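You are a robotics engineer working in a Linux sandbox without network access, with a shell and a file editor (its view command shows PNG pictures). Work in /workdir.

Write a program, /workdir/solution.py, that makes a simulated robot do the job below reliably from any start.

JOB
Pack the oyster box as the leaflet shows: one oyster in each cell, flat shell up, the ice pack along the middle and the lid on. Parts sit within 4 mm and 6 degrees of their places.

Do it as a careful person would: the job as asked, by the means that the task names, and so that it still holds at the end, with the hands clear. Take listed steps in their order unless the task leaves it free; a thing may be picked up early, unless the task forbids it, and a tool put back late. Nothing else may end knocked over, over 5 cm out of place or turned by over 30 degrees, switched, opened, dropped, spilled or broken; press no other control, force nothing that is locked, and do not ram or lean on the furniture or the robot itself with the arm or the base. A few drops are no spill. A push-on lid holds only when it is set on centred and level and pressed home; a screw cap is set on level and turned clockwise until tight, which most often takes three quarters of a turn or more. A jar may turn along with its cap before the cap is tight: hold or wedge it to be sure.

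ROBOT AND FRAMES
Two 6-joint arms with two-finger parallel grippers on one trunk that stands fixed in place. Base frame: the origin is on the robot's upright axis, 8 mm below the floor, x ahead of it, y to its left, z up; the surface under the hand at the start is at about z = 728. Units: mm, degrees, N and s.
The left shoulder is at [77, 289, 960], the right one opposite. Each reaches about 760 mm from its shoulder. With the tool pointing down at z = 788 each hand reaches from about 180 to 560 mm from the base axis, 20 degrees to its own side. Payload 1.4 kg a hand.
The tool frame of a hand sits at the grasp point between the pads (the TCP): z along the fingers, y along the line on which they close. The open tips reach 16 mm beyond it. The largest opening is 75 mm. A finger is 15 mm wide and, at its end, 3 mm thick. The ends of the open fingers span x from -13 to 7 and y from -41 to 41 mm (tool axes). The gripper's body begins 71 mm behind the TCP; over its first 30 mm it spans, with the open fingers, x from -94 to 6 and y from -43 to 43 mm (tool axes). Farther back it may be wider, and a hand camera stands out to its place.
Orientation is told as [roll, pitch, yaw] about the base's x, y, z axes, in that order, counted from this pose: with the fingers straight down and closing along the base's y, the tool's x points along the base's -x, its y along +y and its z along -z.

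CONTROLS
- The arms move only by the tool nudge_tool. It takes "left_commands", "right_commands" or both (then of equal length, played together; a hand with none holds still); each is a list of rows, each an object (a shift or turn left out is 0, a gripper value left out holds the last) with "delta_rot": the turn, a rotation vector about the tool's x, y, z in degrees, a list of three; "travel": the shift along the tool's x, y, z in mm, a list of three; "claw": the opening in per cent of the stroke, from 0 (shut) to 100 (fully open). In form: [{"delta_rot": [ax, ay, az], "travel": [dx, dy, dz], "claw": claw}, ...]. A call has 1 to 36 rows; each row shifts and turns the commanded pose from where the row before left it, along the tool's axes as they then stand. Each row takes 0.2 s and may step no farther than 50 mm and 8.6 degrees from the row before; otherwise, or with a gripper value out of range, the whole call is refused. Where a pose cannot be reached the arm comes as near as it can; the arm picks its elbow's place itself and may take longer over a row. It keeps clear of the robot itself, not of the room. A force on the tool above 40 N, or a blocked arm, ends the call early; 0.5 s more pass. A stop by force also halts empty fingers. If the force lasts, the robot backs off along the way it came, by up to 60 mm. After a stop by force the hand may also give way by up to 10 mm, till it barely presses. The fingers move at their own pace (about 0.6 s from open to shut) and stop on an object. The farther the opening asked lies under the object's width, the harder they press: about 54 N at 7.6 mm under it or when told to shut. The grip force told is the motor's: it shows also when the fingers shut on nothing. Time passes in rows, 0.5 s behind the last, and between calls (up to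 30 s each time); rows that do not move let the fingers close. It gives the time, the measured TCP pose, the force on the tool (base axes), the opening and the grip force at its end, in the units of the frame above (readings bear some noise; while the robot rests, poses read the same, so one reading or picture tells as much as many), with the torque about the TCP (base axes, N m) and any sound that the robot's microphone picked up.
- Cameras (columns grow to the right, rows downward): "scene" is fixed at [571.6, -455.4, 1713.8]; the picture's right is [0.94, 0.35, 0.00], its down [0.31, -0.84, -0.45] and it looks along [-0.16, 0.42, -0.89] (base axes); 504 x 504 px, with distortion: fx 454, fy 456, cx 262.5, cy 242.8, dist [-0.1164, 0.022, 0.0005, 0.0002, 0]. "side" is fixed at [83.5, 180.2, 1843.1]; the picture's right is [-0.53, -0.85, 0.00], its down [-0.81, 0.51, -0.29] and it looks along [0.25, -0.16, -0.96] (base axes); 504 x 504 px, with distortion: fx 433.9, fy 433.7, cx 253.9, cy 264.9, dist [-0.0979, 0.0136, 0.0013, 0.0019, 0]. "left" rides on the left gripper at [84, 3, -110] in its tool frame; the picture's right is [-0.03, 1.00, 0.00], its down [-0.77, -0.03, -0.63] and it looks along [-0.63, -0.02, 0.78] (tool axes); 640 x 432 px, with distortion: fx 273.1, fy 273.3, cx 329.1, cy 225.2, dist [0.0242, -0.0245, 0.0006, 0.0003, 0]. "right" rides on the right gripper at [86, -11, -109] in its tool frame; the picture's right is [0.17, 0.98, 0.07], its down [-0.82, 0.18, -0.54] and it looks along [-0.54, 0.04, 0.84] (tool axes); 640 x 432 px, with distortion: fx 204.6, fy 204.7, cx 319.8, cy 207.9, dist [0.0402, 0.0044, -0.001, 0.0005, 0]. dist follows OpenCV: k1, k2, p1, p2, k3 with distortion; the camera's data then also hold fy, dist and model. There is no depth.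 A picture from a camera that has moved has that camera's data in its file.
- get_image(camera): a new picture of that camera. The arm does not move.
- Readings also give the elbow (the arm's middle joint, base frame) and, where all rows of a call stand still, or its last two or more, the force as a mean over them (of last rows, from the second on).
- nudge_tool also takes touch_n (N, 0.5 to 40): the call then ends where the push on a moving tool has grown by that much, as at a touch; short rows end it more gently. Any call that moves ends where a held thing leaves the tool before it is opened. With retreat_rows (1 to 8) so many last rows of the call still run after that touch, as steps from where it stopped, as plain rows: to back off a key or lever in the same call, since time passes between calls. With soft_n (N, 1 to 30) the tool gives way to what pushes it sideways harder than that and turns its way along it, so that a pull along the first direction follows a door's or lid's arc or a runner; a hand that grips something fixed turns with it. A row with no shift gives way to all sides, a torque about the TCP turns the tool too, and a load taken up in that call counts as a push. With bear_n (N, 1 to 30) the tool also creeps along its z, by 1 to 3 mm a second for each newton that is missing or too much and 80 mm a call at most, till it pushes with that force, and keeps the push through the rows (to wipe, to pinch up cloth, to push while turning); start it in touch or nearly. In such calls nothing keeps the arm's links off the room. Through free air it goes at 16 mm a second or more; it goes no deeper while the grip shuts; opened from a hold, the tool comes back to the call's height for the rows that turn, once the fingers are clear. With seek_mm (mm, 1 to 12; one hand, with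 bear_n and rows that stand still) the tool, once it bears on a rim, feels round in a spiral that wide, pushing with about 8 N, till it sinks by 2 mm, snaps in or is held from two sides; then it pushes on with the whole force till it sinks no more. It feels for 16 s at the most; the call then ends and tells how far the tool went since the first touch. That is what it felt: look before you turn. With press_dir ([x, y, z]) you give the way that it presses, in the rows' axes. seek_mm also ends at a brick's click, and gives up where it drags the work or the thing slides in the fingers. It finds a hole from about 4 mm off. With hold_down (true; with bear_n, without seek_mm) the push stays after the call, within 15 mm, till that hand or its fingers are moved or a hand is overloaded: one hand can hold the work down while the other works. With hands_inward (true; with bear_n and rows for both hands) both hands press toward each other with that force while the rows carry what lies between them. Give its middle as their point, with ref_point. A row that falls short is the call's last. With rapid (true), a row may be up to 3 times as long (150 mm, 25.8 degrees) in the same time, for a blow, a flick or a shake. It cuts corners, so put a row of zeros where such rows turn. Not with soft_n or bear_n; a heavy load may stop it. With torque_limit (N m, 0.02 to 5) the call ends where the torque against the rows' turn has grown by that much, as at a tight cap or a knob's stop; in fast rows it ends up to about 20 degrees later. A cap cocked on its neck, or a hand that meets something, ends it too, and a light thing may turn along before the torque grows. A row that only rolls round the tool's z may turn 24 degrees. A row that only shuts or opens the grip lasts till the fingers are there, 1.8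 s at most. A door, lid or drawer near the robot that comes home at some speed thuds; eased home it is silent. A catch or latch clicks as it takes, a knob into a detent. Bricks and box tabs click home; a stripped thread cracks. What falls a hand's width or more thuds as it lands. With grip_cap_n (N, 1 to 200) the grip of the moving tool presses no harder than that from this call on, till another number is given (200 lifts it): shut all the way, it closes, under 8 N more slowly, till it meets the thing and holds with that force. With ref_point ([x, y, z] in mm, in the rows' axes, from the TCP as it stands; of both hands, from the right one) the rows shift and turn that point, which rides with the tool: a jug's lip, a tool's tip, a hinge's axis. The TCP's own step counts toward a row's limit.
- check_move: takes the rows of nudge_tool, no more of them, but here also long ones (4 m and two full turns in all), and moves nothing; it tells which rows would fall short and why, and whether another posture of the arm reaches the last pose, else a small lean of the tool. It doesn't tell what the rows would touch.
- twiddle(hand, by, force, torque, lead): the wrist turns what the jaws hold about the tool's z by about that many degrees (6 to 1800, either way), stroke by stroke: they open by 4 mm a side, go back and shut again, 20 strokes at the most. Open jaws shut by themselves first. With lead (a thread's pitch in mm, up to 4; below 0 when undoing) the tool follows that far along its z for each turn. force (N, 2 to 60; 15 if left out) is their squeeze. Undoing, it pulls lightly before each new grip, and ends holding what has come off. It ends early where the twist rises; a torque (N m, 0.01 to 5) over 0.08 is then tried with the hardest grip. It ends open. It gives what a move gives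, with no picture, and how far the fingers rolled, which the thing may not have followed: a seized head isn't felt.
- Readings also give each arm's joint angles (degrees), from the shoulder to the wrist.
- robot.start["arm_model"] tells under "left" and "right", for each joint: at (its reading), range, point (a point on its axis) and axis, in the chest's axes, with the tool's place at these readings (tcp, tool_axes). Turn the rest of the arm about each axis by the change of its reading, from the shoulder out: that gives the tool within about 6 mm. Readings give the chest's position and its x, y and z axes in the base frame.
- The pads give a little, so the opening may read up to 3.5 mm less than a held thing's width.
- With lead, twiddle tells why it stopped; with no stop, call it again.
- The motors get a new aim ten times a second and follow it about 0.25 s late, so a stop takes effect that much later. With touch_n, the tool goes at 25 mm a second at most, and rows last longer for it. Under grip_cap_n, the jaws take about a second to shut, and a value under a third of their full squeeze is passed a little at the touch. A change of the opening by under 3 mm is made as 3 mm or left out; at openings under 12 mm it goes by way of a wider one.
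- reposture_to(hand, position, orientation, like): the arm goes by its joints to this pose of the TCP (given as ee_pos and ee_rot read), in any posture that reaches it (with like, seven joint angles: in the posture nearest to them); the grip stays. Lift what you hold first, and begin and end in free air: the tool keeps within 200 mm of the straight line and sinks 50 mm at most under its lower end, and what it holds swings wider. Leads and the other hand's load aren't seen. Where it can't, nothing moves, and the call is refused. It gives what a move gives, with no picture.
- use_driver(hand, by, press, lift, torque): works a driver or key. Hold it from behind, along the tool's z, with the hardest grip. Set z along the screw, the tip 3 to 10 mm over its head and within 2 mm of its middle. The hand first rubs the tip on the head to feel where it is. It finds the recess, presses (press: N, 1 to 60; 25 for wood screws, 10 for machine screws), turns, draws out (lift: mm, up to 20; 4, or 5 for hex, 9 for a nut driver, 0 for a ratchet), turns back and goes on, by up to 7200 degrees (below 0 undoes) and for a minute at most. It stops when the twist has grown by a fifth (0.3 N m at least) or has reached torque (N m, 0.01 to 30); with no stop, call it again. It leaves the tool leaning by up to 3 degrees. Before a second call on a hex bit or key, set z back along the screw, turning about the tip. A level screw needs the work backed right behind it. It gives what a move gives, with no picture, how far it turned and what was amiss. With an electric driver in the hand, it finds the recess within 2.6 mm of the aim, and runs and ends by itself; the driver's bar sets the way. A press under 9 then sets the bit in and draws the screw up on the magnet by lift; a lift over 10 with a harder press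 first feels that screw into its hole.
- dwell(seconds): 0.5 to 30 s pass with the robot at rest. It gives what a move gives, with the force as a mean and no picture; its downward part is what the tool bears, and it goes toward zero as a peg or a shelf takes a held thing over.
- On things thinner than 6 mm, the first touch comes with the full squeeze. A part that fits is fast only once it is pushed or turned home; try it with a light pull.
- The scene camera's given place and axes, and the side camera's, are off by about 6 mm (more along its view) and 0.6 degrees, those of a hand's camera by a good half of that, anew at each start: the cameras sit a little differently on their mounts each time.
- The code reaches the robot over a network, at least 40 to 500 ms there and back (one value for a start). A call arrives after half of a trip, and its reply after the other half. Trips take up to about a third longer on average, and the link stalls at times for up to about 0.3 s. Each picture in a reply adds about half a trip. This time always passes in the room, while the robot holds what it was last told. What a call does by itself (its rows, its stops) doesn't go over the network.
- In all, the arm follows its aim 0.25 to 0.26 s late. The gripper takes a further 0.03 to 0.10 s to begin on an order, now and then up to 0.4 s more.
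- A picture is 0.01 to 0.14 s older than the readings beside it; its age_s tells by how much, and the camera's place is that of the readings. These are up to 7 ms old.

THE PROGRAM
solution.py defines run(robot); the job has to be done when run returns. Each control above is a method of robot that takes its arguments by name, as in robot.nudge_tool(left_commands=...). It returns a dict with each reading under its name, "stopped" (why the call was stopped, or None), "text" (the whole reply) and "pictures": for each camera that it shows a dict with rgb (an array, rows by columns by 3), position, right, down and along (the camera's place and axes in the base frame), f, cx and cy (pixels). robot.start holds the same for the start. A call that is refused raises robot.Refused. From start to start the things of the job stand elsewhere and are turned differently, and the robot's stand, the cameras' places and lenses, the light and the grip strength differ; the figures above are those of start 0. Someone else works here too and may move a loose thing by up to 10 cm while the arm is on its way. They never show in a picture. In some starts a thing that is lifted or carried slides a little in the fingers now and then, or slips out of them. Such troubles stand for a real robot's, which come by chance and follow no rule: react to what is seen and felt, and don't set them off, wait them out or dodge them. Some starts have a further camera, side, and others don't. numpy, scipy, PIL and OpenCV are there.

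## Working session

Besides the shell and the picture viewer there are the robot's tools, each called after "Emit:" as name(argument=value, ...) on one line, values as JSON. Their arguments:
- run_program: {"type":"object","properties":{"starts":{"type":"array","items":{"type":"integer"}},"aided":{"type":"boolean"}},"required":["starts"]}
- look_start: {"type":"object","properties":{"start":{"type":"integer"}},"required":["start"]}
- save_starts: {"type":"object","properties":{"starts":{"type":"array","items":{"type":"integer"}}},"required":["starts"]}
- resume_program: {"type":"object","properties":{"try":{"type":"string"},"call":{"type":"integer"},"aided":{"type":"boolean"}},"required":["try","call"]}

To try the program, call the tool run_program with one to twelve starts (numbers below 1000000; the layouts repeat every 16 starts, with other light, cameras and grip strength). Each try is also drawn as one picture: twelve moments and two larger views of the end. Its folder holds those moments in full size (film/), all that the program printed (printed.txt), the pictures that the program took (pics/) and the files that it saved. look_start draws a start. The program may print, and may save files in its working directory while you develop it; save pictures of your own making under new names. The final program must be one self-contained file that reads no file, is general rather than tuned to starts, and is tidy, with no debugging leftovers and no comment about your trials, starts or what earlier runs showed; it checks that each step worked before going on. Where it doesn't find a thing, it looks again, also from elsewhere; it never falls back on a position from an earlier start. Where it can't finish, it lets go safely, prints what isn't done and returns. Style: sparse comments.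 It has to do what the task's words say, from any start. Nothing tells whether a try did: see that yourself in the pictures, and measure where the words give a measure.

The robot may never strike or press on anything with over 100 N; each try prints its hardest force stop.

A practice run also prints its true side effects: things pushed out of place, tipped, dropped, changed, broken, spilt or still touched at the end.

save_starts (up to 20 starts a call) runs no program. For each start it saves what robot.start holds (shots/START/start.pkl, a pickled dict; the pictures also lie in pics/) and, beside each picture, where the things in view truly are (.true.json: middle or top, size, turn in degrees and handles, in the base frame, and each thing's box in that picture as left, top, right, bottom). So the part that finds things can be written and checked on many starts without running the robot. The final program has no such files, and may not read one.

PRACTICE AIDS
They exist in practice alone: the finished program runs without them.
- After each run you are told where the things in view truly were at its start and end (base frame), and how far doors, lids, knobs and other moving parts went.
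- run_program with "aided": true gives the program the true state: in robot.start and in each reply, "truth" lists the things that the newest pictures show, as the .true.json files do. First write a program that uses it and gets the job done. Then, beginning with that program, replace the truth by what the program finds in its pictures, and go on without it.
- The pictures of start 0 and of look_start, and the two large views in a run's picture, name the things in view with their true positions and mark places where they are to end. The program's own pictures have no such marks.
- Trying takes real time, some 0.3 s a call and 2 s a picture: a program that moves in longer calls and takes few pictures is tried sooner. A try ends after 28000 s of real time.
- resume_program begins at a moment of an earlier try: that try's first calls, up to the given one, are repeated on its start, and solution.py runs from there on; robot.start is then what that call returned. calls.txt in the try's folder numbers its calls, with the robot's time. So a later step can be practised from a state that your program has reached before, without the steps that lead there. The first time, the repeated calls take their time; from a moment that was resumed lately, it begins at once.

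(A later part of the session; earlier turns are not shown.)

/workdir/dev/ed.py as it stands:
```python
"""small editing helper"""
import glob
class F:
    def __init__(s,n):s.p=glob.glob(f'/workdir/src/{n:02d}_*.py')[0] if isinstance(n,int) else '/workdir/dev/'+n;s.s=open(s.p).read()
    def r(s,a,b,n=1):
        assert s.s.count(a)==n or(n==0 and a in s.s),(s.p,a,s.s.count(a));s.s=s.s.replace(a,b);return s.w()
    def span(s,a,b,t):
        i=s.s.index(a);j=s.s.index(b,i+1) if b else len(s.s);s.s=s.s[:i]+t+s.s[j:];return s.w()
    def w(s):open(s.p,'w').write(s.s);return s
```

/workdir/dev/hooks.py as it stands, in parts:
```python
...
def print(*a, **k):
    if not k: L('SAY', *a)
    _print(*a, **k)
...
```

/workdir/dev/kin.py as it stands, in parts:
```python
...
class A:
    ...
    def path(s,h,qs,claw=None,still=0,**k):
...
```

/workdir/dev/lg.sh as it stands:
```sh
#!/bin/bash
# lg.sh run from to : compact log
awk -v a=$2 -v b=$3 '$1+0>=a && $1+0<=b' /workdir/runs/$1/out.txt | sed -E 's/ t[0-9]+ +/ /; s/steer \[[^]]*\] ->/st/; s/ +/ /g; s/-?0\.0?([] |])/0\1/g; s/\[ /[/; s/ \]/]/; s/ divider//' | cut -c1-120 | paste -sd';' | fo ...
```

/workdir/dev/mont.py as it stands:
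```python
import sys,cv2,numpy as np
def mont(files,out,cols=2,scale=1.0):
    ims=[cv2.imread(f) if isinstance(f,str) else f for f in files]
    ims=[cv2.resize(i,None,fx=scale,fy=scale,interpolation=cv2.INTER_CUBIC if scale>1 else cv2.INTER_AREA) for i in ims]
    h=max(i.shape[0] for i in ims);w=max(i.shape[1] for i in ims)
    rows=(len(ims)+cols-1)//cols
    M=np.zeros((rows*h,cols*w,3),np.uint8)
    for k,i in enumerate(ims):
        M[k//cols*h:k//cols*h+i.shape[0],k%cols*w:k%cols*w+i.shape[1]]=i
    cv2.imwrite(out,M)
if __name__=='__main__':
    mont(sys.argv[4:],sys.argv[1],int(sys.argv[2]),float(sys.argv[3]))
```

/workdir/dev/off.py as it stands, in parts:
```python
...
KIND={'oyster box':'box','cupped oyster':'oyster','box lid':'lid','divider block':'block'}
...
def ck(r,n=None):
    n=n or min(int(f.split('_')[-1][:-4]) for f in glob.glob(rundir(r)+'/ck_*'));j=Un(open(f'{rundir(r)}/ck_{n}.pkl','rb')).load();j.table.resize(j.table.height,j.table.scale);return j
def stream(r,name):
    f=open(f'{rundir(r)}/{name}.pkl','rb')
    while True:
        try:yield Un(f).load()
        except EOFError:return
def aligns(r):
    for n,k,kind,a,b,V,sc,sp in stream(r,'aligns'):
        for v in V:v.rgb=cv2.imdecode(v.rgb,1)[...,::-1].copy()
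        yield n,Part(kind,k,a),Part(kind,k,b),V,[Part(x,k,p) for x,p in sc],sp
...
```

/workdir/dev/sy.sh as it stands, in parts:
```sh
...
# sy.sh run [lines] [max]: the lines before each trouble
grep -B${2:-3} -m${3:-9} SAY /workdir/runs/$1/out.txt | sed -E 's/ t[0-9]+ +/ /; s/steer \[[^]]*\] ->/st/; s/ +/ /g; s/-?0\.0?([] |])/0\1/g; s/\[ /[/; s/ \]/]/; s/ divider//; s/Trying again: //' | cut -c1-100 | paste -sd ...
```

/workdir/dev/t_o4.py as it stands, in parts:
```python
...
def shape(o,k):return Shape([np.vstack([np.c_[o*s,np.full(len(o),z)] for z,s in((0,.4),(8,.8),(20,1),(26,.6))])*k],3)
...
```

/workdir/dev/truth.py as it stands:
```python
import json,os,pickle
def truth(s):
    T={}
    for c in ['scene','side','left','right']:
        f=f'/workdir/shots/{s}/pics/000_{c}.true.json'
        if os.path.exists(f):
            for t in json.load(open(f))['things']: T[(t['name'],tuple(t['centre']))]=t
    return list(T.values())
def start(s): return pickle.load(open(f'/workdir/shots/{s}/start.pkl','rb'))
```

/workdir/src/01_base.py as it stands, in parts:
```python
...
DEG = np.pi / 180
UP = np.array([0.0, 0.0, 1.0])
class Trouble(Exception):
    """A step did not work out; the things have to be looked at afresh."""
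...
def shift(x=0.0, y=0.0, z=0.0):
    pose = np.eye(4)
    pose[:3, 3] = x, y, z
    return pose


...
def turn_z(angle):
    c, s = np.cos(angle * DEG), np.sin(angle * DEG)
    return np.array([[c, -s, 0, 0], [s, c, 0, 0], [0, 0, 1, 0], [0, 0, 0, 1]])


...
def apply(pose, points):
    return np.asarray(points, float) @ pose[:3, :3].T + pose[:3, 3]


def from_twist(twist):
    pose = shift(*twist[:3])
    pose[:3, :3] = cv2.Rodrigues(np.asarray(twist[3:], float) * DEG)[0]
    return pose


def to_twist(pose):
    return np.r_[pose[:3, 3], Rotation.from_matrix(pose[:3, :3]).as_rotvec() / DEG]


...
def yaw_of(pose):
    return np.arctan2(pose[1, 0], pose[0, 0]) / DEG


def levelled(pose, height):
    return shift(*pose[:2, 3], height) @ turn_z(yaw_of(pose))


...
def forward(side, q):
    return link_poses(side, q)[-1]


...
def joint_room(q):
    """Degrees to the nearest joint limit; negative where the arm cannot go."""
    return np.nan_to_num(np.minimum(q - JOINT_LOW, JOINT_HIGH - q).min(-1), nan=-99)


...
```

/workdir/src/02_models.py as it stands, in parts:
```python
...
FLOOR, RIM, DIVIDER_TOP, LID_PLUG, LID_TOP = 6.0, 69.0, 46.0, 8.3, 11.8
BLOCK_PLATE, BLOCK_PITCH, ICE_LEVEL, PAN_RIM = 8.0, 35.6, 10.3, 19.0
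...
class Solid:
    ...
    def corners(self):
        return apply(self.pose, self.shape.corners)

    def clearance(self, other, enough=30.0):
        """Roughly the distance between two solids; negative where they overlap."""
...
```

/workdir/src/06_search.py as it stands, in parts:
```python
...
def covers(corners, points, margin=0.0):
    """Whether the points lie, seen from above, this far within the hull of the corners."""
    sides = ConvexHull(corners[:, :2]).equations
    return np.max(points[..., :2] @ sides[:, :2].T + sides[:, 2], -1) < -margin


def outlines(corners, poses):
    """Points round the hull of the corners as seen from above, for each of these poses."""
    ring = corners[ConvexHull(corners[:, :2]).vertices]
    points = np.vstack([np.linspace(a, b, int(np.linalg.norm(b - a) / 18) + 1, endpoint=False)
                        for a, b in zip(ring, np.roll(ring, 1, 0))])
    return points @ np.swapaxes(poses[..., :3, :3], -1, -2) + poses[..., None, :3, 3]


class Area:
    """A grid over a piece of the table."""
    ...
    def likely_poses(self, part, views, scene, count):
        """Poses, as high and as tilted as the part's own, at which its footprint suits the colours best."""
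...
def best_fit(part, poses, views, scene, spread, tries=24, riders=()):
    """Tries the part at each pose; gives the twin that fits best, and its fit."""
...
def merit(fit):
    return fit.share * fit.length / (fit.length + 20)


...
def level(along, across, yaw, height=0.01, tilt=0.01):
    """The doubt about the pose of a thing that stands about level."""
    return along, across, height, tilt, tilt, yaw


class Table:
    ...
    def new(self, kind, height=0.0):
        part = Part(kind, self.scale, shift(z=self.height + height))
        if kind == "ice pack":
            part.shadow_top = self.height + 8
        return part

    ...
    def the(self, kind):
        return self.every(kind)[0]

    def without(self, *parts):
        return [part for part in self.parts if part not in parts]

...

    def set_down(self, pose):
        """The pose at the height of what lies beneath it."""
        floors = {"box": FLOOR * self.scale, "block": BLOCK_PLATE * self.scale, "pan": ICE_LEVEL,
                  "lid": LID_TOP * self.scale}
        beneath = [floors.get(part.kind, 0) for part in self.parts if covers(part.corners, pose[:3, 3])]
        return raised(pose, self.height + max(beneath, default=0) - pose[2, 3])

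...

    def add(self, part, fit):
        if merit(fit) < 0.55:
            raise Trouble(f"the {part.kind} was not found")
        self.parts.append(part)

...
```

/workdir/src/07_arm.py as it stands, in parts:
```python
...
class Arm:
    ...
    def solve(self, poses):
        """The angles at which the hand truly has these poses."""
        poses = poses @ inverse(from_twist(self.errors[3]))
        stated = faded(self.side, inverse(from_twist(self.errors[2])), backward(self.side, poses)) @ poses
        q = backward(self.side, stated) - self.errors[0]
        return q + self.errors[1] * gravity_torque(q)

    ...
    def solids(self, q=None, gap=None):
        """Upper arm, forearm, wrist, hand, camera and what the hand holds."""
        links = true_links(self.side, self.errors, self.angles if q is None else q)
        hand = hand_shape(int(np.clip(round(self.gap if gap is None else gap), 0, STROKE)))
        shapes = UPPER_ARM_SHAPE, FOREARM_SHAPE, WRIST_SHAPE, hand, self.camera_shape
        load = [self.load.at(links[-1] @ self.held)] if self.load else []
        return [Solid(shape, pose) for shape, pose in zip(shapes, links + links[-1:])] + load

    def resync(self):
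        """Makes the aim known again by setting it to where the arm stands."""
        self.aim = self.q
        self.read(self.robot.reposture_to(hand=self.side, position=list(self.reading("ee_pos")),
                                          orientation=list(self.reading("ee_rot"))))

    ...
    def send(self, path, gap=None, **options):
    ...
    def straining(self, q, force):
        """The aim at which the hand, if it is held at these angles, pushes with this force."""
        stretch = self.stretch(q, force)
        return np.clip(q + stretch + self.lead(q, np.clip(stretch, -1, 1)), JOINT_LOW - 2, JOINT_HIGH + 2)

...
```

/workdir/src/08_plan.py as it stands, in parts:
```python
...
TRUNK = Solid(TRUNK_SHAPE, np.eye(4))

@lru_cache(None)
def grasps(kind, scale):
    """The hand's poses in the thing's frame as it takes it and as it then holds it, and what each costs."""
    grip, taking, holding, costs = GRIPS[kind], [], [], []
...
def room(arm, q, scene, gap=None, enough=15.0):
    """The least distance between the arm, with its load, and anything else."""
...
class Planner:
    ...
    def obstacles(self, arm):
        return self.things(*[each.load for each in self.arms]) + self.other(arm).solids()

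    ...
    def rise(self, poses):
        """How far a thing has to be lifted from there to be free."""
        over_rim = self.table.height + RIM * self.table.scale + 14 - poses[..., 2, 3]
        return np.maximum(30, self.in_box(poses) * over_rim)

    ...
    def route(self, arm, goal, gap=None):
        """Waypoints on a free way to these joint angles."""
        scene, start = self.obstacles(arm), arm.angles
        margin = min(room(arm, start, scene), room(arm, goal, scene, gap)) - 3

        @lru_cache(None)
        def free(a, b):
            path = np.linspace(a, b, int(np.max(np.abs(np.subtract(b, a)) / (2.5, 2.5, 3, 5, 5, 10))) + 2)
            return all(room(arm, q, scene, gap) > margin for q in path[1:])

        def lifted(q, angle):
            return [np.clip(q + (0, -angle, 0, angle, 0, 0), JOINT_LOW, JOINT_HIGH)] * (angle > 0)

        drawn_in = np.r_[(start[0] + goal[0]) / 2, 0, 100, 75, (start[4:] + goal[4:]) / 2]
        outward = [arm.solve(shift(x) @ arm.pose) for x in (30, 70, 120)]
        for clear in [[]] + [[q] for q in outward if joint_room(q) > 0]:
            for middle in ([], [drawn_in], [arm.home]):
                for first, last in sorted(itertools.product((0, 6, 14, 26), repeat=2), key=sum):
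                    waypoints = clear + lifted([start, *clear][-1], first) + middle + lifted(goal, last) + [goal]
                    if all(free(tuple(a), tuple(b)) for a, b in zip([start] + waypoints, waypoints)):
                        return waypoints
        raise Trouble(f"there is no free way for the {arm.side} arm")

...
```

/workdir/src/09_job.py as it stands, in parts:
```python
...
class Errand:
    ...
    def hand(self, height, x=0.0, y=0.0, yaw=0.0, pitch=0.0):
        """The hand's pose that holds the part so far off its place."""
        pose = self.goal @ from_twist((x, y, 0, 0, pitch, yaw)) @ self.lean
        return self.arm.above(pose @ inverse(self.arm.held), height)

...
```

```bash
cd /workdir/dev && cp -r ../src old/src_021 && cat > e1.py <<'EOF'
from ed import F
F(8).r("""    least = Solid(solids[3].shape, forward(arm.side, q)).clearance(TRUNK, enough + 14) - 14
    for k, (solid, margin) in enumerate(zip(solids, (10, 10, 10, 0, 3, 0))):
        for other in scene + [TRUNK] * (k > 1):
""","""    as_read = [Solid(solid.shape, forward(arm.side, q)) for solid in solids[3:5]]
    least = min(solid.clearance(TRUNK, enough + 14) for solid in as_read) - 14
    for k, (solid, margin) in enumerate(zip(solids, (10, 10, 10, 0, 3, 0))):
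        for other in scene + [TRUNK] * (k > 1):
""")
F(7).r("def send(self, path, gap=None, **options):","def send(self, path, gap=None, touching=False):")
F(7).r("""rows}, **options))
            self.aim = piece[-1]
            if self.reply["stopped"] or "short" in self.reply["text"]:
                reason = self.reply["stopped"] or "it fell short"
                self.resync()
                raise Trouble(f"the {self.side} arm was stopped: {reason}")
""","""rows}))
            self.aim, stopped = piece[-1], self.reply["stopped"]
            if stopped or "short" in self.reply["text"]:
                self.resync()
                if stopped or not touching:
                    raise Trouble(f"the {self.side} arm was stopped: {stopped or 'it fell short'}")
""")
F(7).r("JOINT_HIGH + 2), gap)\n","JOINT_HIGH + 2), gap, touching)\n")
F(7).r("""        q = self.angles
        self.send([self.straining(q, share * force) for share in (0.15, 0.3, 0.5, 0.7, 0.9, 1, 1, 1)])
        q = self.angles
        self.send([self.straining(q, share * force) for share in (0.6, 0.3, 0, 0)])
""","""        for shares in (0.15, 0.3, 0.5, 0.7, 0.9, 1, 1, 1), (0.6, 0.3, 0, 0):
            self.send([self.straining(self.angles, share * force) for share in shares], touching=True)
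""")
F(9).r("level(4, 3, 120 / part.shape.radius, 1.5)","level(4, 3, 120 / part.shape.radius, 0.3)")
F(9).r("if slid_fit.share > fit.share + 0.07:","if slid_fit.share > fit.share + (0.045 if \"divider\" in part.kind else 0.07):")
F(2).r("y * size - 0.4","y * size - 0.1")
EOF
python3 e1.py; grep -n "no free way" -B12 ../runs/020_start47/out.txt | cut -c1-150; grep -n "no free way" -B8 -A12 ../runs/021_start51/out.txt | cut -c1-150; cat t_plan.py
```

```text
511-459 t1122 ck
512-459 t1122  MISFIT 0.53 ice pack [ 2.  -0.4 -0.7  0.3  0.1 -0.1]
513-459 t1122 ck
514-459 t1122  GRIP left lid [213. 507. 717.] x0 p0 r0 to [327. 234. 774.]
515-463 t1140   align#182 lid 0.97 168 [ 0.7 -2.  -1.6 -0.  -0.  -0.2]
516-464 t1142   steer [1.2 -3.4 19.6|-0.2 0.1 -0.4] -> [-0.4 -0.8 -0.1|-0.0 0.2 -0.1]
517-465 t1142   align#183 lid 0.97 339 [ 0.1  0.2  0.  -0.  -0.   0. ]
518-466 t1145   steer [-0.0 -0.5 21.8|-0.1 0.1 -0.1] -> [-2.0 -1.5 -0.8|-0.4 0.3 0.0]
519-467 t1147   steer [-2.0 -1.5 -0.8|-0.4 0.3 0.0] -> [1.1 0.2 -1.0|0.1 -0.3 -0.1]
520-468 t1148   gap 0.0 -> 14.7 F 58
521-469 t1150  steer [0.9 -0.0 -30.0|0.1 -0.2 -0.2] -> [-0.5 -0.9 -0.9|0.2 0.0 -0.1]
522-469 t1150  PUT lid
523:469 t1150 SAY Trying again: there is no free way for the left arm.
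535-474 t1128  GRIP left lid [215. 547. 711.] x0 p0 r0 to [339. 259. 770.]
536-478 t1144   align#193 lid 0.98 242 [ 1.2 -0.3 -0.1 -0.  -0.  -0.1]
537-479 t1147   steer [-0.8 -2.6 19.7|-0.4 0.1 0.1] -> [0.9 -0.2 0.1|-0.2 0.1 -0.0]
538-480 t1147   align#194 lid 0.98 483 [ 0.2 -0.1 -0.1 -0.  -0.  -0.1]
539-481 t1150   steer [0.4 -0.5 22.1|-0.1 -0.0 0.1] -> [0.0 -0.9 -0.3|-0.2 0.1 0.2]
540-482 t1151   gap 0.0 -> 15.1 F 56
541-483 t1153  steer [0.0 -0.0 -29.9|-0.2 0.1 0.2] -> [0.6 -1.4 -1.8|-0.2 -0.2 0.1]
542-483 t1153  PUT lid
543:483 t1153 SAY Trying again: there is no free way for the left arm.
544-483 t1153 ck
545-483 t1153  RECOVER lid
546-484 t1155   steer [0.0 0.0 -7.0|0.0 0.0 0.0] -> [0.2 1.5 -1.2|0.6 -0.3 0.0]
547-489 t1170    SEARCH box [339. 258. 711.] 0.93 1675
548-489 t1170   LOCATED box [339. 258. 711.]
549-489 t1170 ck
550-489 t1170  PUT lid
551-497 t1201   align#195 box 0.97 347 [ 0.   0.9 -1.2 -0.1  0.  -0.1]
552-497 t1201   align#196 lid 0.97 352 [-0.3  0.2  0.1 -0.  -0.4 -0.2]
553-497 t1201   align#197 lid 0.97 352 [-0.  0.  0. -0. -0. -0.]
554-498 t1205   steer [0.2 -2.2 17.4|-0.2 -0.8 -0.2] -> [-0.3 0.3 -0.1|0.4 -0.3 0.0]
555-500 t1205   align#198 box 0.99 317 [-0.   0.  -1.3 -0.   0.1  0. ]
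from off import *
def desc(g):
    z=g[:3,2];return 'x%.0f p%.0f r%.0f'%(apply(g,PAD)[0],np.arcsin(g[2,0])/DEG,np.arcsin(g[2,1])/DEG)
for s in map(int,sys.argv[1:]):
    C,tb=pickle.load(open(f'/tmp/G{s}.pkl','rb'));tb.resize(tb.height,tb.scale);tb.surely_top=np.vstack([p.corners for p in tb.parts]);pl=Planner(C.arms,tb);k=tb.scale;box=tb.the('box');t=time.time()
    for a in C.arms:a.q=a.aim=a.home
    def go(p,places):
        goals=[box.pose@x for x in places]
        print(p.kind[:2],end=':')
        for n in range(4):
            l=pl.carry(p,goals)
            if not l or l.strain>6:
                S=pl.slides_into_reach(p)
                for m in S:print('slide',m.part.kind,desc(m.taking),(m.goal-m.part.pose)[:2,3],round(wrap(yaw_of(m.goal)-yaw_of(m.part.pose))),end=',');m.part.move(m.goal,tb.riders(m.part))
                if S:continue
                if not l:print('FAIL',end=' ');p.pose=goals[0];return
            X=l.goal;print(l.arm.side[0].upper(),desc(l.taking),end=',' if X[2,3]>tb.height+1 else 'T,');p.pose=X
            if pl.in_box(X):break
        print(end='| ')
    both=lambda x,y,z,w=0:[shift(x*k,y*k,z*k)@turn_z(w+a) for a in(0,180)]
    print(s,end=' ')
    l=pl.box_slide()
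    if l:print('BOX',l.arm.side,desc(l.taking),(l.goal-l.part.pose)[:2,3],round(wrap(yaw_of(l.goal)-yaw_of(l.part.pose))),end=' | ');box.move(l.goal)
    go(tb.the('long'),both(0,0,FLOOR))
    for p,x in zip(tb.every('short'),(-41,41)):go(p,both(x,0,FLOOR,90))
    O=tb.every('oyster');tk,hd,base=grasps('oyster',k);S=pl.reach_costs(np.array([o.pose for o in O]),tk)+base;R=[]
    for w in(90,-90):
        cells=np.array([shift(x*k,y*k,FLOOR*k)@turn_z(w) for x,y in CELLS]);E=pl.reach_costs(box.pose@cells,hd)
        c=np.minimum((S[:,None]+E).min((2,3)),8+(E+base).min((1,2)).clip(0,50));i,j=linear_sum_assignment(c);R.append((c[i,j].sum(),c[i,j],cells[j]))
    _,c,cells=min(R,key=lambda r:r[0])
    for i in np.argsort(c):go(O[i],[cells[i]])
    go(tb.the('ice pack'),both(0,0,DIVIDER_TOP));go(tb.the('lid'),both(0,0,RIM-LID_PLUG));print('t %.0f'%(time.time()-t),flush=True)
```

```bash
cd /workdir/dev && export OMP_NUM_THREADS=1 OPENBLAS_NUM_THREADS=1 && cat > t_lid.py <<'EOF'
from off import *
for r,n in (('021_start51',483),('020_start47',469)):
    j=ck(r,n);e=j.errand;a=e.arm;pl=j.planner
    goal=a.solve(e.hand(pl.rise(e.goal)));sc=pl.obstacles(a)
    print(r,'start room',room(a,a.angles,sc),'goal',room(a,goal,sc))
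    def det(q):
        S=a.solids(q);out=[]
        for k,s in enumerate(S):
            for o in sc+[TRUNK]*(k>1):
                c=s.clearance(o,40)
                if c<25:out.append((k,getattr(o,'kind','trunk' if o is TRUNK else 'x'),round(c,1)))
        return out
    print(det(a.angles),det(goal))
    for x in (30,70,120):
        q=a.solve(shift(x)@a.pose);print(x,joint_room(q),det(q))
    try:print(len(pl.route(a,goal)))
    except Trouble as t:print(t)
EOF
python3 t_lid.py
```

```text
021_start51 start room 15.0 goal 15.0
[] [(5, 'box', np.float64(21.8))]
30 48.289150934037394 [(5, 'block', np.float64(16.5))]
70 51.696267136166256 [(5, 'block', np.float64(8.0))]
120 47.43956972527831 [(5, 'block', np.float64(7.8))]
there is no free way for the left arm
020_start47 start room 15.0 goal 15.0
[] [(5, 'box', np.float64(22.1)), (5, 'trunk', np.float64(24.0))]
30 39.016708053561146 [(5, 'block', np.float64(16.1))]
70 45.60200798237574 [(5, 'block', np.float64(8.2))]
120 48.20709944005979 [(5, 'block', np.float64(8.2))]
there is no free way for the left arm
```

```bash
cd /workdir/runs && for r in 01[3-9]_* 02*; do echo "$r: $(grep -h 'SAY\|END' $r/out.txt | sed -E 's/ t[0-9]+ +/ /; s/SAY Trying again: the//' | cut -c1-60 | head -6 | paste -sd';')"; done; cat ../dev/tr.py ../dev/res.py ../dev/al.py
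```

```text
013_start40: 
014_start40: 
015_start32: 
015_start40: 
016_start32: 214  oyster is not where it was.;301  left arm was stopped: stopped in row 12 (left hand): th;317  oyster is not where it was.;338  oyster was not found.;360  oyster was not found.;384  oyster was not found.
016_start35: 159  box is not where it was.;181  box is not where it was.;203  box is not where it was.;224  box is not where it was.;247  box is not where it was.
016_start40: 
016_start41: 441  box is not where it was.;470 re is no free way for the left arm.
017_start33: 552 END []
017_start36: 90  long divider is not in the fingers as it was.;101  long divider is not in the fingers as it was.;118 SAY Trying again: one end of the long divider caught on ;239  short divider caught on something.;526  oyster caught on something.;603  ice pack caught on something.
017_start37: 216  left arm was stopped: stopped in row 8 (left hand): the;297  oyster is not where it was.;488 END []
017_start39: 184  short divider is not where it was.;232  short divider is not where it was.;248 SAY Trying again: no hand can bring the short divider to;264  short divider is not where it was.;277  short divider is not where it was.;295  short divider is not where it was.
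017_start43: 384  box is not where it was.;569  ice pack is not in the fingers as it was.;576  ice pack is not in the fingers as it was.;583  ice pack is not in the fingers as it was.;590  ice pack is not in the fingers as it was.;598  ice pack is not in the fingers as it was.
017_start45: 421  ice pack is not in the fingers as it was.;432  ice pack is not in the fingers as it was.;488  left arm was stopped: stopped in row 12 (left hand): th;514  lid was not found.;538  lid was not found.;560  lid was not found.
018_start38: 233  left arm was stopped: it fell short.;311  left arm was stopped: it fell short.;375  right arm was stopped: stopped in row 17 (right hand): ;444  oyster is not in the fingers.;468  oyster is not in the fingers.;493  left arm was stopped: stopped in row 1 (left hand): the
018_start39: 95  long divider is not in the fingers as it was.;366  oyster is not in the fingers as it was.;431 SAY Trying again: no hand can bring the ice pack to its ;440 SAY Trying again: no hand can bring the ice pack to its ;473  ice pack is not where it was.;572 END []
018_start42: 195  block is not in the fingers.;221  block is not in the fingers.;308  box is not where it was.;365  oyster caught on something.;560 re is no free way for the right arm.;659 END []
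018_start43: 367 SAY Trying again: no hand can bring the oyster to its pl;376 SAY Trying again: no hand can bring the oyster to its pl;387 SAY Trying again: no hand can bring the oyster to its pl;397 SAY Trying again: no hand can bring the oyster to its pl;409 SAY Trying again: no hand can bring the oyster to its pl;418 SAY Trying again: no hand can bring the oyster to its pl
019_start38: 208  right arm was stopped: stopped in row 5 (right hand): t;234  right arm was stopped: stopped in row 4 (right hand): t;258  right arm was stopped: stopped in row 5 (right hand): t;321  left hand came down on something.;341  left hand came down on something.;402  left arm was stopped: stopped in row 8 (left hand): the
019_start42: 99  left hand came down on something.;155  block is not where it was.;256  short divider caught on something.;269  box was not found.;282  box was not found.;305  short divider caught on something.
020_start38: 306  right arm was stopped: stopped in row 8 (right hand): t;494  lid is not where it was.;538 END []
020_start42: 280  right arm was stopped: stopped in row 10 (right hand): ;515  oyster is not in the fingers as it was.;531  oyster is not in the fingers as it was.;547  oyster is not in the fingers as it was.;563  oyster is not in the fingers as it was.;579  oyster is not in the fingers as it was.
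020_start43: 489  ice pack is not where it was.;583 END []
020_start44: 290  oyster is not where it was.;311  right arm was stopped: stopped in row 10 (right hand): ;483  ice pack is not where it was.;498  ice pack is not where it was.;519  ice pack was not found.;539  ice pack was not found.
020_start46: 327  oyster is not in the fingers as it was.;347  oyster is not in the fingers as it was.;365  oyster is not in the fingers as it was.;535 END []
020_start47: 469 re is no free way for the left arm.;501 END []
021_start44: 148 SAY Trying again: one end of the short divider caught on;179  left arm was stopped: it fell short.;207  left arm was stopped: it fell short.;235  left arm was stopped: it fell short.;260  left arm was stopped: it fell short.;286  left arm was stopped: it fell short.
021_start48: 163  short divider caught on something.;447 END []
021_start49: 278  right arm was stopped: stopped in row 8 (right hand): t;428  left arm was stopped: stopped in row 8 (left hand): the;575 END []
021_start51: 483 re is no free way for the left arm.;513 END []
021_start52: 318  right arm was stopped: stopped in row 8 (right hand): t;513  right hand came down on something.;618 END []
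from off import *
r=sys.argv[1];a,b=int(sys.argv[2]),int(sys.argv[3]);last={}
for n,T in stream(r,'truth'):
    if a<=n<=b:
        o=[]
        for t in T:
            if any(w in t['name'] for w in sys.argv[4:]):
                s='%s%s y%.0f z%s'%(t['name'][:9],[round(x) for x in t['centre']],t['yaw'],[round(x) for x in t['foot_top_z']])
                if s not in last:o.append(s)
                last[s]=1
        if o:print(n,' | '.join(o).replace(', ',','))
"""residual of the calibrated kinematics for every picture of a run (features only)"""
from off import *
import json
def pics(r,j,lo=0,hi=9999):
    out=[]
    for f in sorted(glob.glob(rundir(r)+'/pics/*.png')):
        n,side=os.path.basename(f)[:-4].split('_');n=int(n)
        if side not in SHOULDER or not lo<=n<=hi or n==0:continue
        d=json.load(open(f[:-4]+'.json'));d['rgb']=cv2.imread(f)[...,::-1];v=View(d);a=j.arms[side=='right']
        v.q=backward(side,v.pose@inverse(a.stated_mount));v.arm=a;v.lag=a.lead(v.q,0);v.rgb=cv2.transform(v.rgb,a.gains);v.free=a.lens.free;v.n=n
        v.pose=true_links(side,a.errors,v.q,v.lag)[-1]@a.mount;out.append(v)
    return out
if __name__=='__main__':
    r=sys.argv[1];j=ck(r);V=pics(r,j);S=V[:35];X=[v for v in V if v.n>=int(sys.argv[2])][:int(sys.argv[3])]
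    V=S+X;P0=[v.pose for v in V];M=matched_rays(V)
    for w in (30,20,12,8,4,2,1,1,1):
        A,b=feature_equations(V,M,w)
        now=np.concatenate([to_twist(inverse(p)@v.pose) for p,v in zip(P0,V)]);sp=np.r_[np.tile(np.repeat([.5,.1],3),len(S)),np.tile(np.repeat([10,4],3),len(X))]
        d=np.linalg.solve(A+np.diag(sp**-2.),b-now/sp**2).reshape(-1,6)
        for v,t in zip(V,d):v.pose=v.pose@from_twist(t)
    for k,(v,p) in enumerate(zip(V,P0)):
        if k<35:continue
        t=to_twist(inverse(p)@v.pose);a=v.arm
        J=np.array([to_twist(inverse(p)@true_links(a.side,a.errors,v.q+.01*e,v.lag)[-1]@a.mount)*100 for e in np.eye(6)]).T
        W=np.repeat([.3,5],3);dq=np.linalg.solve((J.T*W**2)@J+np.eye(6)*.3,J.T*W**2@t)
        print(v.n,a.side[0],((M[0]==k)|(M[1]==k)).sum(),v.q.round(),'g',gravity_torque(v.q)[3:5],t.round(1),dq.round(1))
from off import *
n0=int(sys.argv[1]);ims=[]
for arg in sys.argv[2:]:
  r,N=arg.split(':');N=list(map(int,N.split(',')))
  for n,a,b,V,sc,sp in aligns(r.replace('_','_start')):
    if n in N:
        for v in V:
            im=crop(v,b,sc+[b],n0,1.15);cv2.putText(im,str(n),(3,14),0,.5,(0,255,255),1);ims.append(im)
mont(ims,'/workdir/v/a.png',min(len(ims),max(1,1300//n0)))
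```

```bash
cd /workdir/dev && export OMP_NUM_THREADS=1 OPENBLAS_NUM_THREADS=1 && cat > e2.py <<'EOF'
from ed import F
F(8).r("outward = [arm.solve(shift(x) @ arm.pose) for x in (30, 70, 120)]","outward = [arm.solve(shift(x, 0, z) @ arm.pose) for x, z in ((30, 0), (70, 0), (70, 20), (120, 0), (120, 30))]")
F(8).r("""        @lru_cache(None)
        def free(a, b):
""","""        @lru_cache(None)
        def free(a, b, margin):
""")
F(8).r("        margin = min(room(arm, start, scene), room(arm, goal, scene, gap)) - 3\n","        at_ends = min(room(arm, start, scene), room(arm, goal, scene, gap))\n")
F(8).span("        for clear in [[]] + [[q] for q in outward","        raise Trouble(f\"there is no free way","""        ways_out = [[]] + [[q] for q in outward if joint_room(q) > 0]
        for margin, clear, middle, (first, last) in itertools.product(
                (at_ends - 3, min(at_ends, 7) - 3), ways_out, ([], [drawn_in], [arm.home]),
                sorted(itertools.product((0, 6, 14, 26), repeat=2), key=sum)):
            waypoints = clear + lifted([start, *clear][-1], first) + middle + lifted(goal, last) + [goal]
            if all(free(tuple(a), tuple(b), margin) for a, b in zip([start] + waypoints, waypoints)):
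                return waypoints
""")
F(6).span("    def set_down(self, pose):","    def add(self, part, fit):",'''    def floor(self, points):
        """The height of the level surface beneath each point."""
        floors = {"box": FLOOR * self.scale, "block": BLOCK_PLATE * self.scale, "pan": ICE_LEVEL,
                  "lid": LID_TOP * self.scale}
        return self.height + np.max([floors.get(part.kind, 0) * covers(part.corners, points) for part in self.parts], 0)

    def set_down(self, part, pose):
        """The pose in which the part comes to rest on whatever lies beneath it there."""
        pose = levelled(pose, 0)
        foot = outlines(part.shape.corners[part.shape.corners[:, 2] < 9], pose)
        foot[:, 2] = self.floor(foot)
        edges = np.vstack([apply(other.pose, other.shape.surface) for other in self.parts if other.kind != "leaflet"])
        planes = ConvexHull(np.vstack([foot, edges[covers(foot, edges, 3)], pose[:3, 3]])).equations
        planes = planes[planes[:, 2] > 0.01]
        heights = -(planes[:, :2] @ pose[:2, 3] + planes[:, 3]) / planes[:, 2]
        tilt = np.cross(UP, planes[heights.argmin(), :3]) / DEG
        return from_twist([*pose[:2, 3], heights.min(), *tilt]) @ turn_z(yaw_of(pose))

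    def lacking(self, *parts):
        rest = copy(self)
        rest.parts = self.without(*parts)
        return rest

    def search(self, part, riders, views):
        """Looks for a part around where it was last; gives the twin that fits best, and its fit."""
        rest, area = self.lacking(part, *riders), Area(part.middle - 200, part.middle + 200)
        poses = [pose for height in (FLOOR, DIVIDER_TOP)
                 for pose in area.likely_poses(self.new(part.kind, height), views, rest.parts, 4)]
        if part.kind == "oyster":
            poses = [pose @ turn_z(yaw) for pose in poses for yaw in (-15, 15, 165, 195)]
        else:
            poses = [pose @ turn_z(180 * (pose[:3, 0] @ part.pose[:3, 0] < 0)) for pose in poses]
        yaw = 400 / part.shape.radius
        flat = [part.pose] + [levelled(pose, rest.floor(pose[:3, 3])) for pose in poses]
        best = best_fit(part, flat, views, rest.parts, level(5, 5, yaw), 40, riders)
        if part.kind in ("oyster", "ice pack", "lid"):
            poses += [part.pose, best[0].pose]
            for doubt in level(9, 9, 1.5 * yaw, 5, yaw), level(3, 3, yaw / 2, 2, yaw / 2):
                propped = best_fit(part, [rest.set_down(part, pose) for pose in poses], views, rest.parts, doubt, 150)
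                poses = [propped[0].pose]
            if merit(propped[1]) > merit(best[1]) + 0.03:
                best = propped
        return best

''')
EOF
python3 e2.py; sed -n '/^48[0-9]/,/^540/p' ../runs/017_start45/out.txt | cut -c1-140 | head -40; ls ../runs/017_start45/pics | tail -40 | grep png | paste -sd' '; ls ../runs/017_start45/ | paste -sd' '; python3 tr.py 017_start45 480 520 lid
```

```text
480 t1245   steer [2.8 -0.4 22.5|0.4 -0.3 -0.1] -> [2.2 -1.6 -0.3|0.1 -0.0 -0.0]
481 t1245   align#175 lid 0.97 361 [-0.1 -0.1 -0.  -0.  -0.  -0.2]
482 t1247   steer [1.9 -1.8 -0.3|0.1 -0.1 0.1] -> [0.2 1.0 -0.5|0.5 -0.2 -0.0]
483 t1250   steer [0.2 1.0 21.5|0.5 -0.2 -0.0] -> [-0.7 -2.5 0.7|-0.9 0.4 -0.1]
484 t1252   steer [-0.7 -2.5 0.7|-0.9 0.4 -0.1] -> [0.7 0.3 0.2|-0.2 0.1 0.2]
485 t1253   gap 0.0 -> 14.5 F 60
486 t1255  steer [0.9 0.2 -30.0|-0.2 0.1 0.2] -> [-0.0 -0.6 -0.2|-0.0 0.1 -0.2]
486 t1255  PUT lid
487 t1259    TEXT stopped in row 12 (left hand): the held thing left the tool; the commanded pose is now the measured one
488 t1260 SAY Trying again: the left arm was stopped: stopped in row 12 (left hand): the held thing left the tool; the commanded pose is now
488 t1260 ck
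488 t1260  RECOVER lid
489 t1261   gap 5.0 -> 6.0 F 0
497 t1295    align#176 box 0.87 1417 [ 0.2  1.1 -0.   0.  -0.   0.4]
497 t1295   LOCATED box [315. 261. 724.]
503 t1318    align#177 lid 0.20 470 [ 3.6 -1.3  0.   0.   0.   0.2]
503 t1318    SEARCH lid [196. 597. 724.] 0.56 171
510 t1344    align#178 lid 0.14 934 [ 3.3 -1.6 -0.  -0.   0.  -0.3]
510 t1344    SEARCH lid [186. 588. 724.] 0.49 530
514 t1354    align#179 lid 0.11 1382 [ 1.6 -1.7 -0.  -0.  -0.  -0.2]
514 t1354    SEARCH lid [244. 575. 724.] 0.55 922
514 t1354 SAY Trying again: the lid was not found.
514 t1354 ck
514 t1354  RECOVER lid
522 t1392    align#180 box 0.93 1408 [-1.8  0.3  0.   0.  -0.  -0.3]
522 t1392   LOCATED box [313. 261. 724.]
528 t1414    align#181 lid 0.18 273 [ 0.   0.1 -0.  -0.  -0.   0.1]
528 t1414    SEARCH lid [187. 587. 724.] 0.57 117
534 t1436    align#182 lid 0.12 707 [-1.6  1.4 -0.  -0.  -0.   0.1]
534 t1436    SEARCH lid [245. 574. 724.] 0.53 514
538 t1444    align#183 lid 0.09 1184 [ 0.5  0.3  0.  -0.   0.   0.1]
538 t1444    SEARCH lid [245. 574. 724.] 0.57 846
538 t1444 SAY Trying again: the lid was not found.
538 t1444 ck
538 t1444  RECOVER lid
545 t1472    align#184 box 0.95 1555 [ 1.3 -0.4 -0.   0.  -0.   0.1]
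545 t1472   LOCATED box [314. 261. 724.]
552 t1498    align#185 lid 0.13 423 [ 5.7  4.8 -0.  -0.  -0.  -0. ]
552 t1498    SEARCH lid [245. 575. 724.] 0.50 332
556 t1505    align#186 lid 0.10 920 [ 5.  -2.4 -0.   0.  -0.   0.1]
697_left.png 699_left.png 701_left.png 703_left.png 707_right.png 711_left.png 714_left.png 718_right.png 723_left.png 725_left.png 727_left.png 729_left.png 733_right.png 737_left.png 739_left.png 741_left.png 743_left.png 745_left.png 747_left.png 749_left.png
aligns.pkl calls.txt ck_134.pkl ck_170.pkl ck_193.pkl ck_215.pkl ck_235.pkl ck_255.pkl ck_281.pkl ck_301.pkl ck_323.pkl ck_344.pkl ck_364.pkl ck_385.pkl ck_405.pkl ck_421.pkl ck_426.pkl ck_432.pkl ck_437.pkl ck_452.pkl ck_477.pkl ck_488.pkl ck_514.pkl ck_538.pkl ck_560.pkl ck_572.pkl ck_576.pkl ck_601.pkl ck_622.pkl ck_646.pkl ck_65.pkl ck_671.pkl ck_99.pkl film film.png follow.pkl out.txt pics printed.txt solution.py texts.txt truth.pkl views.pkl
481 box lid[171,579,735] y-81 z[721,749]
493 box lid[237,575,745] y-102 z[720,771]
```

```bash
cd /workdir/dev && export OMP_NUM_THREADS=1 OPENBLAS_NUM_THREADS=1 && python3 t_lid.py | grep -v "^[0-9][0-9]\|^\[" ; cat > t_drop.py <<'EOF'
from off import *
r='017_start45';j=ck(r,488);tb=j.table;lid=tb.the('lid')
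A={n:(a,V) for n,a,b,V,sc,sp in aligns(r) if 177<=n<=183 and a.kind=='lid'}
for n,(a,V) in A.items():
    lid.pose=tb.lacking(lid).set_down(lid,A[177][0].pose);t=time.time()
    tw,fit=tb.search(lid,[],V);print(n,len(V),to_twist(lid.pose),to_twist(tw.pose),tw.middle,fit,'%.1f s'%(time.time()-t))
EOF
python3 t_drop.py
```

```text
3
3
177 2 [275.52 556.73 738.01  -1.83  -5.06  64.49] [243.73 575.45 734.8   -5.12  -3.87  77.09] [242.36 575.8  748.33] Fit(share=0.9511891028932584, length=267.98308910570677) 1.6 s
178 4 [275.52 556.73 738.01  -1.83  -5.06  64.49] [243.98 575.1  734.48  -5.01  -4.16  77.4 ] [242.58 575.38 748.01] Fit(share=0.9724093068702031, length=612.1221909896063) 2.5 s
179 6 [275.52 556.73 738.01  -1.83  -5.06  64.49] [244.4  575.15 733.96  -5.    -4.14  77.4 ] [243.   575.44 747.49] Fit(share=0.974246001945934, length=957.9125767052949) 3.2 s
181 2 [275.52 556.73 738.01  -1.83  -5.06  64.49] [244.57 576.77 734.14  -5.15  -4.44  77.45] [243.1  577.04 747.66] Fit(share=0.9565231360536578, length=194.58760357896796) 1.4 s
182 4 [275.52 556.73 738.01  -1.83  -5.06  64.49] [244.52 576.08 733.66  -5.37  -4.47  77.4 ] [243.02 576.38 747.18] Fit(share=0.957844831616349, length=535.6573238694776) 2.5 s
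183 6 [275.52 556.73 738.01  -1.83  -5.06  64.49] [244.74 575.78 733.51  -5.23  -4.42  77.33] [243.26 576.07 747.03] Fit(share=0.9639372953294861, length=881.1468797765983) 3.5 s
```

```bash
cd /workdir/dev && export OMP_NUM_THREADS=1 OPENBLAS_NUM_THREADS=1 && cat > mv.py <<'EOF'
from off import *
# things that moved while no hand was near: list per run
for r in sorted(glob.glob('/workdir/runs/'+sys.argv[1]+'*')):
    r=os.path.basename(r);first={};out=[]
    try:S=list(stream(r,'truth'))
    except Exception:continue
    names=set()
    for n,T in S:
        for t in T:
            names.add(t['name'])
            if t['name'] in KIND or 'divider' in t['name'] or t['name']=='ice pack':continue
            c=np.array(t['centre']);k=t['name']
            if k in first and np.linalg.norm(c-first[k])>1.5:out.append((n,k,(c-first[k]).round()))
            first[k]=c
    print(r,out[:4])
print(names)
EOF
python3 mv.py "0[12][0-9]" | grep -v "\[\]$"; python3 tr.py 017_start39 170 200 "short" block; python3 tr.py 020_start44 270 300 cupped;  python3 tr.py 019_start42 135 165 block; python3 tr.py 020_start43 470 500 "ice pack"
```

```text
{'short divider', 'box lid', 'leaflet', 'cupped oyster', 'yellow gift tin', 'divider block', 'long divider', 'ice pan', 'ice pack', 'oyster box'}
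170 short div[370,281,745] y-146 z[724,766] | short div[419,210,797] y-146 z[776,819] | divider b[496,558,730] y-74 z[719,741]
174 short div[419,209,774] y-146 z[752,795]
183 short div[419,209,745] y-146 z[724,766]
270 cupped oy[392,336,746] y93 z[734,759] | cupped oy[468,-106,752] y139 z[739,764] | cupped oy[471,-174,752] y-100 z[739,764] | cupped oy[307,-20,752] y30 z[739,764] | cupped oy[398,254,746] y93 z[734,759] | cupped oy[356,-211,752] y-156 z[739,764]
275 cupped oy[302,173,821] y93 z[807,834]
278 cupped oy[302,172,758] y93 z[745,772]
282 cupped oy[302,172,747] y93 z[734,760]
287 cupped oy[392,335,746] y93 z[734,759] | cupped oy[302,171,746] y93 z[734,759] | cupped oy[398,253,746] y93 z[734,759]
137 divider b[627,237,732] y-110 z[722,742]
473 ice pack[646,-218,738] y-108 z[728,747]
489 ice pack[664,-149,738] y-108 z[728,747]
```

```bash
cd /workdir/dev && export OMP_NUM_THREADS=1 OPENBLAS_NUM_THREADS=1 && cat > mv2.py <<'EOF'
from off import *
import json
known=set(KIND)|{'long divider','short divider','ice pack','ice pan','leaflet'}
for d in sorted(glob.glob('/workdir/shots/*'),key=lambda d:int(os.path.basename(d))):
    s=int(os.path.basename(d));o={t['name']:(np.round(t['centre']).astype(int).tolist(),np.round(t['size']).astype(int).tolist()) for t in truth(s) if t['name'] not in known}
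    if o:print(s,o)
for r in sorted(glob.glob('/workdir/runs/0[12]*')):
    try:S=list(stream(os.path.basename(r),'truth'))
    except Exception:continue
    o={t['name']:(np.round(t['centre']).astype(int).tolist(),np.round(t['size']).astype(int).tolist()) for n,T in S for t in T if t['name'] not in known}
    if o:print(os.path.basename(r),o)
EOF
python3 mv2.py
```

```text
7 {'yellow gift tin': ([574, -632, 730], [110, 58, 22])}
8 {'yellow gift tin': ([521, -850, 723], [106, 56, 23])}
12 {'yellow gift tin': ([491, -710, 740], [102, 54, 22])}
19 {'yellow gift tin': ([483, -639, 723], [103, 54, 23])}
20 {'yellow gift tin': ([453, -725, 727], [102, 54, 22])}
21 {'yellow gift tin': ([459, -599, 740], [107, 56, 23])}
23 {'yellow gift tin': ([574, -632, 730], [110, 58, 22])}
31 {'yellow gift tin': ([546, -631, 725], [110, 58, 23])}
59 {'yellow gift tin': ([337, -804, 740], [104, 55, 23])}
012_start32 {'yellow gift tin': ([187, -786, 739], [95, 50, 21])}
012_start41 {'yellow gift tin': ([299, -729, 723], [106, 56, 22])}
016_start32 {'yellow gift tin': ([187, -786, 739], [95, 50, 21])}
016_start35 {'yellow gift tin': ([483, -639, 723], [103, 54, 23])}
016_start41 {'yellow gift tin': ([299, -729, 723], [106, 56, 22])}
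017_start33 {'yellow gift tin': ([301, -831, 729], [103, 54, 21])}
017_start36 {'yellow gift tin': ([454, -725, 727], [102, 54, 22])}Traceback (most recent call last):
  File "/workdir/dev/mv2.py", line 10, in <module>
    o={t['name']:(np.round(t['centre']).astype(int).tolist(),np.round(t['size']).astype(int).tolist()) for n,T in S for t in T if t['name'] not in known}
                                                                      ~^^^^^^^^
KeyError: 'size'
```

```bash
cd /workdir/dev && ./lg.sh 021_start52 503 545; echo; ./lg.sh 021_start48 150 180; echo; ./lg.sh 021_start44 136 150
```

```text
503 align#175 box 0.96 940 [-2.5 1.2 -1. 0.3 0.2 0];503 align#176 oyster 1.87 100 [-1.3 0.9 -0.3 -0.1 0.2 -0.5];503 ck;503 MISFIT 0.39 oyster [-1.5 0.4 0 0 0.1 -0.3];503 MISFIT 0.48 oyster [0.5 -1.9 -0.1 0.1 0.1 0.4];503 MISFIT 0.49 oyster [0.1 -1.9 -0.3 0.1 0.3 -0.6];503 MISFIT 0.29 oyster [0.2 -1.1 -0.2 0 -0.2 -0.2];503 MISFIT 0.23 oyster [-0.3 -0.9 -0.1 0 0.1 -0.2];503 MISFIT 0.49 oyster [-0.4 1.9 -0.3 -0.1 0.2 0];503 ck;503 GRIP right ice pack [729. -130 715.] x73 p-40 r8 to [ 657. -250 715.];506 align#177 ice pack 0.88 52 [-1.5 1.2 0.2 0 0 -0.4];507 st [0.7 0.9 -0.3|-0.6 -0.2 0.2];508 align#178 ice pack 0.89 98 [-0.5 0 0.1 0 0 0];509 st [-0.4 0 3.9|-0.3 0.1 0];510 st [1.3 -0.3 2.2|0 -0.6 0];511 st [2.4 -0.4 2.8|-0.1 -0.7 -0.1];512 st [2.8 1.9 5.5|0.6 -0.6 0.2];513 SAY Trying again: the right hand came down on something.;513 ck;513 RECOVER ice pack;514 st [1.5 -0.3 5.2|0 -0.4 -0.1];522 SEARCH box [480 125. 715.] 0.95 1887;522 LOCATED box [480 125. 715.];527 SEARCH ice pack [728. -130 715.] 0.96 152;527 LOCATED ice pack [728. -130 715.];527 ck;527 GRIP right ice pack [728. -130 715.] x73 p-40 r8 to [ 656. -250 715.];529 align#179 ice pack 0.91 52 [-2.2 -0.2 -0.4 0 0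 -0.2];530 st [-3.3 -1.5 -8.6|-1.1 0.5 0.2];531 align#180 ice pack 0.90 94 [-0.9 0.1 0.2 0 0 0];532 st [-0.5 -0.5 1.7|0.1 -0.1 -0.2];533 st [0.1 -1.1 2.9|0.8 0.2 -0.2];534 st [5.4 -1.0 8.3|1.0 -0.5 -0.3];535 st [2.8 0 2.6|-0.1 -0.7 0];536 st [3.4 -0.3 2.7|0 -0.7 -0.1];537 gap 0 -> 54.5 F 51;539 st [4.7 1.0 3.1|0.7 -0.4 0];540 gap 75.0 -> 74.9 F 0;541 st [1.4 -0.1 -0.3|0 -0.4 0];542 st [3.0 1.6 2.2|0.4 -1.2 0.1];543 gap 75.0 -> 74.9 F 0;544 align#181 ice pack 0.92 58 [-0.4 -2.2 -0.5 0 0 -0.5];544 ck;544 GRIP right ice pack [661. -247. 715.] x22 p-40 r0 to [480 125. 761.]

150 st [0.7 -0.5 3.1|0.8 -0.4 -0.2];151 align#30 short 0.98 374 [-0.4 -0.1 0.2 0 0 0];152 st [0.8 -1.1 0.4|0.7 -0.2 0];153 gap 0 -> 3.2 F 54;154 st [1.2 0.7 2.9|-0.7 -0.3 0.3];154 PUT short;159 align#31 box 0.77 1057 [1.9 2.9 -0.2 0.2 0.4 0.1];159 align#32 short 0.89 139 [1.4 -0.7 -1.7 -1.2 1.2 -0.1];159 align#33 short 0.95 146 [9. -0.1 -2.2 0.1 -1.7 0];160 st [-0.2 -0.9 2.0|-0.2 -0.2 0];161 st [0.1 -1.0 7.0|-0.1 -0.2 -0.1];162 st [1.0 6.9 8.4|0.8 -0.2 0.4];163 st [1.2 5.7 15.4|0.7 -0.7 -0.3];163 height 64.1;163 SAY Trying again: the short caught on something.;163 ck;163 RECOVER short;164 st [0.1 1.2 -1.0|-0.1 -0.2 0.1];168 SEARCH box [391. 91. 728.] 0.94 832;168 LOCATED box [391. 91. 728.];168 ck;168 PUT short;174 align#34 box 0.86 930 [-1.8 -1.1 -0.1 0.1 0.6 0.2];174 align#35 short 0.96 187 [2.6 0 -3.1 0.1 -2.6 0.1];174 align#36 short 0.97 187 [0.3 0 -0.3 0 -0.3 0];175 st [-0.8 1.1 -2.9|-0.2 0.2 -0.2];176 st [0.5 -0.8 1.0|-0.2 0.1 -0.1];177 st [0.8 0.4 -1.7|-0.2 0.2 0.1];178 st [1.0 4.7 -1.0|0.8 0.1 0.5];179 st [0.2 3.5 -0.1|1.1 0 0.1];179 height 48.7

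138 align#17 box 0.96 988 [0.9 0.5 -0.8 0 0.1 0.3];138 align#18 short 0.95 208 [-0.5 -0.1 -3. 0.2 -0.3 -0.2];138 align#19 short 0.95 208 [0 0 -0.1 0 -0.1 0];139 st [-1.2 0.9 -1.4|0.2 0.6 0.1];140 st [-2.0 -0.3 -0.3|-0.1 0 -0.1];141 st [1.8 0.4 0.4|-0.4 -0.2 0];142 st [1.1 0.3 0|0.1 -0.5 0];142 height 45.1;144 align#20 box 0.93 1035 [0.8 2.9 -0.8 -0.1 -0.2 0.8];144 align#21 short 0.96 204 [-0.6 -0.2 -1.9 -0.3 0 0.2];144 align#22 short 0.96 203 [0 -0.1 -0.1 -0.1 -0.1 0];145 st [0 -0.6 -1.0|0.3 -0.4 -0.3];146 wiggled [-0.4 1.5 5.6|0 0.4 -0.6];148 align#23 box 0.92 1026 [-2.2 1.4 -2.2 0.2 0.3 -0.2];148 align#24 short 0.94 187 [2.2 0.2 0.1 0 -3.6 -0.4];148 align#25 short 0.94 187 [0.1 0 0 0 -0.1 0];148 SAY Trying again: one end of the short caught on something.;148 ck;148 RECOVER short;149 st [-0.2 -0.5 -1.4|0 0.1 -0.1]
```

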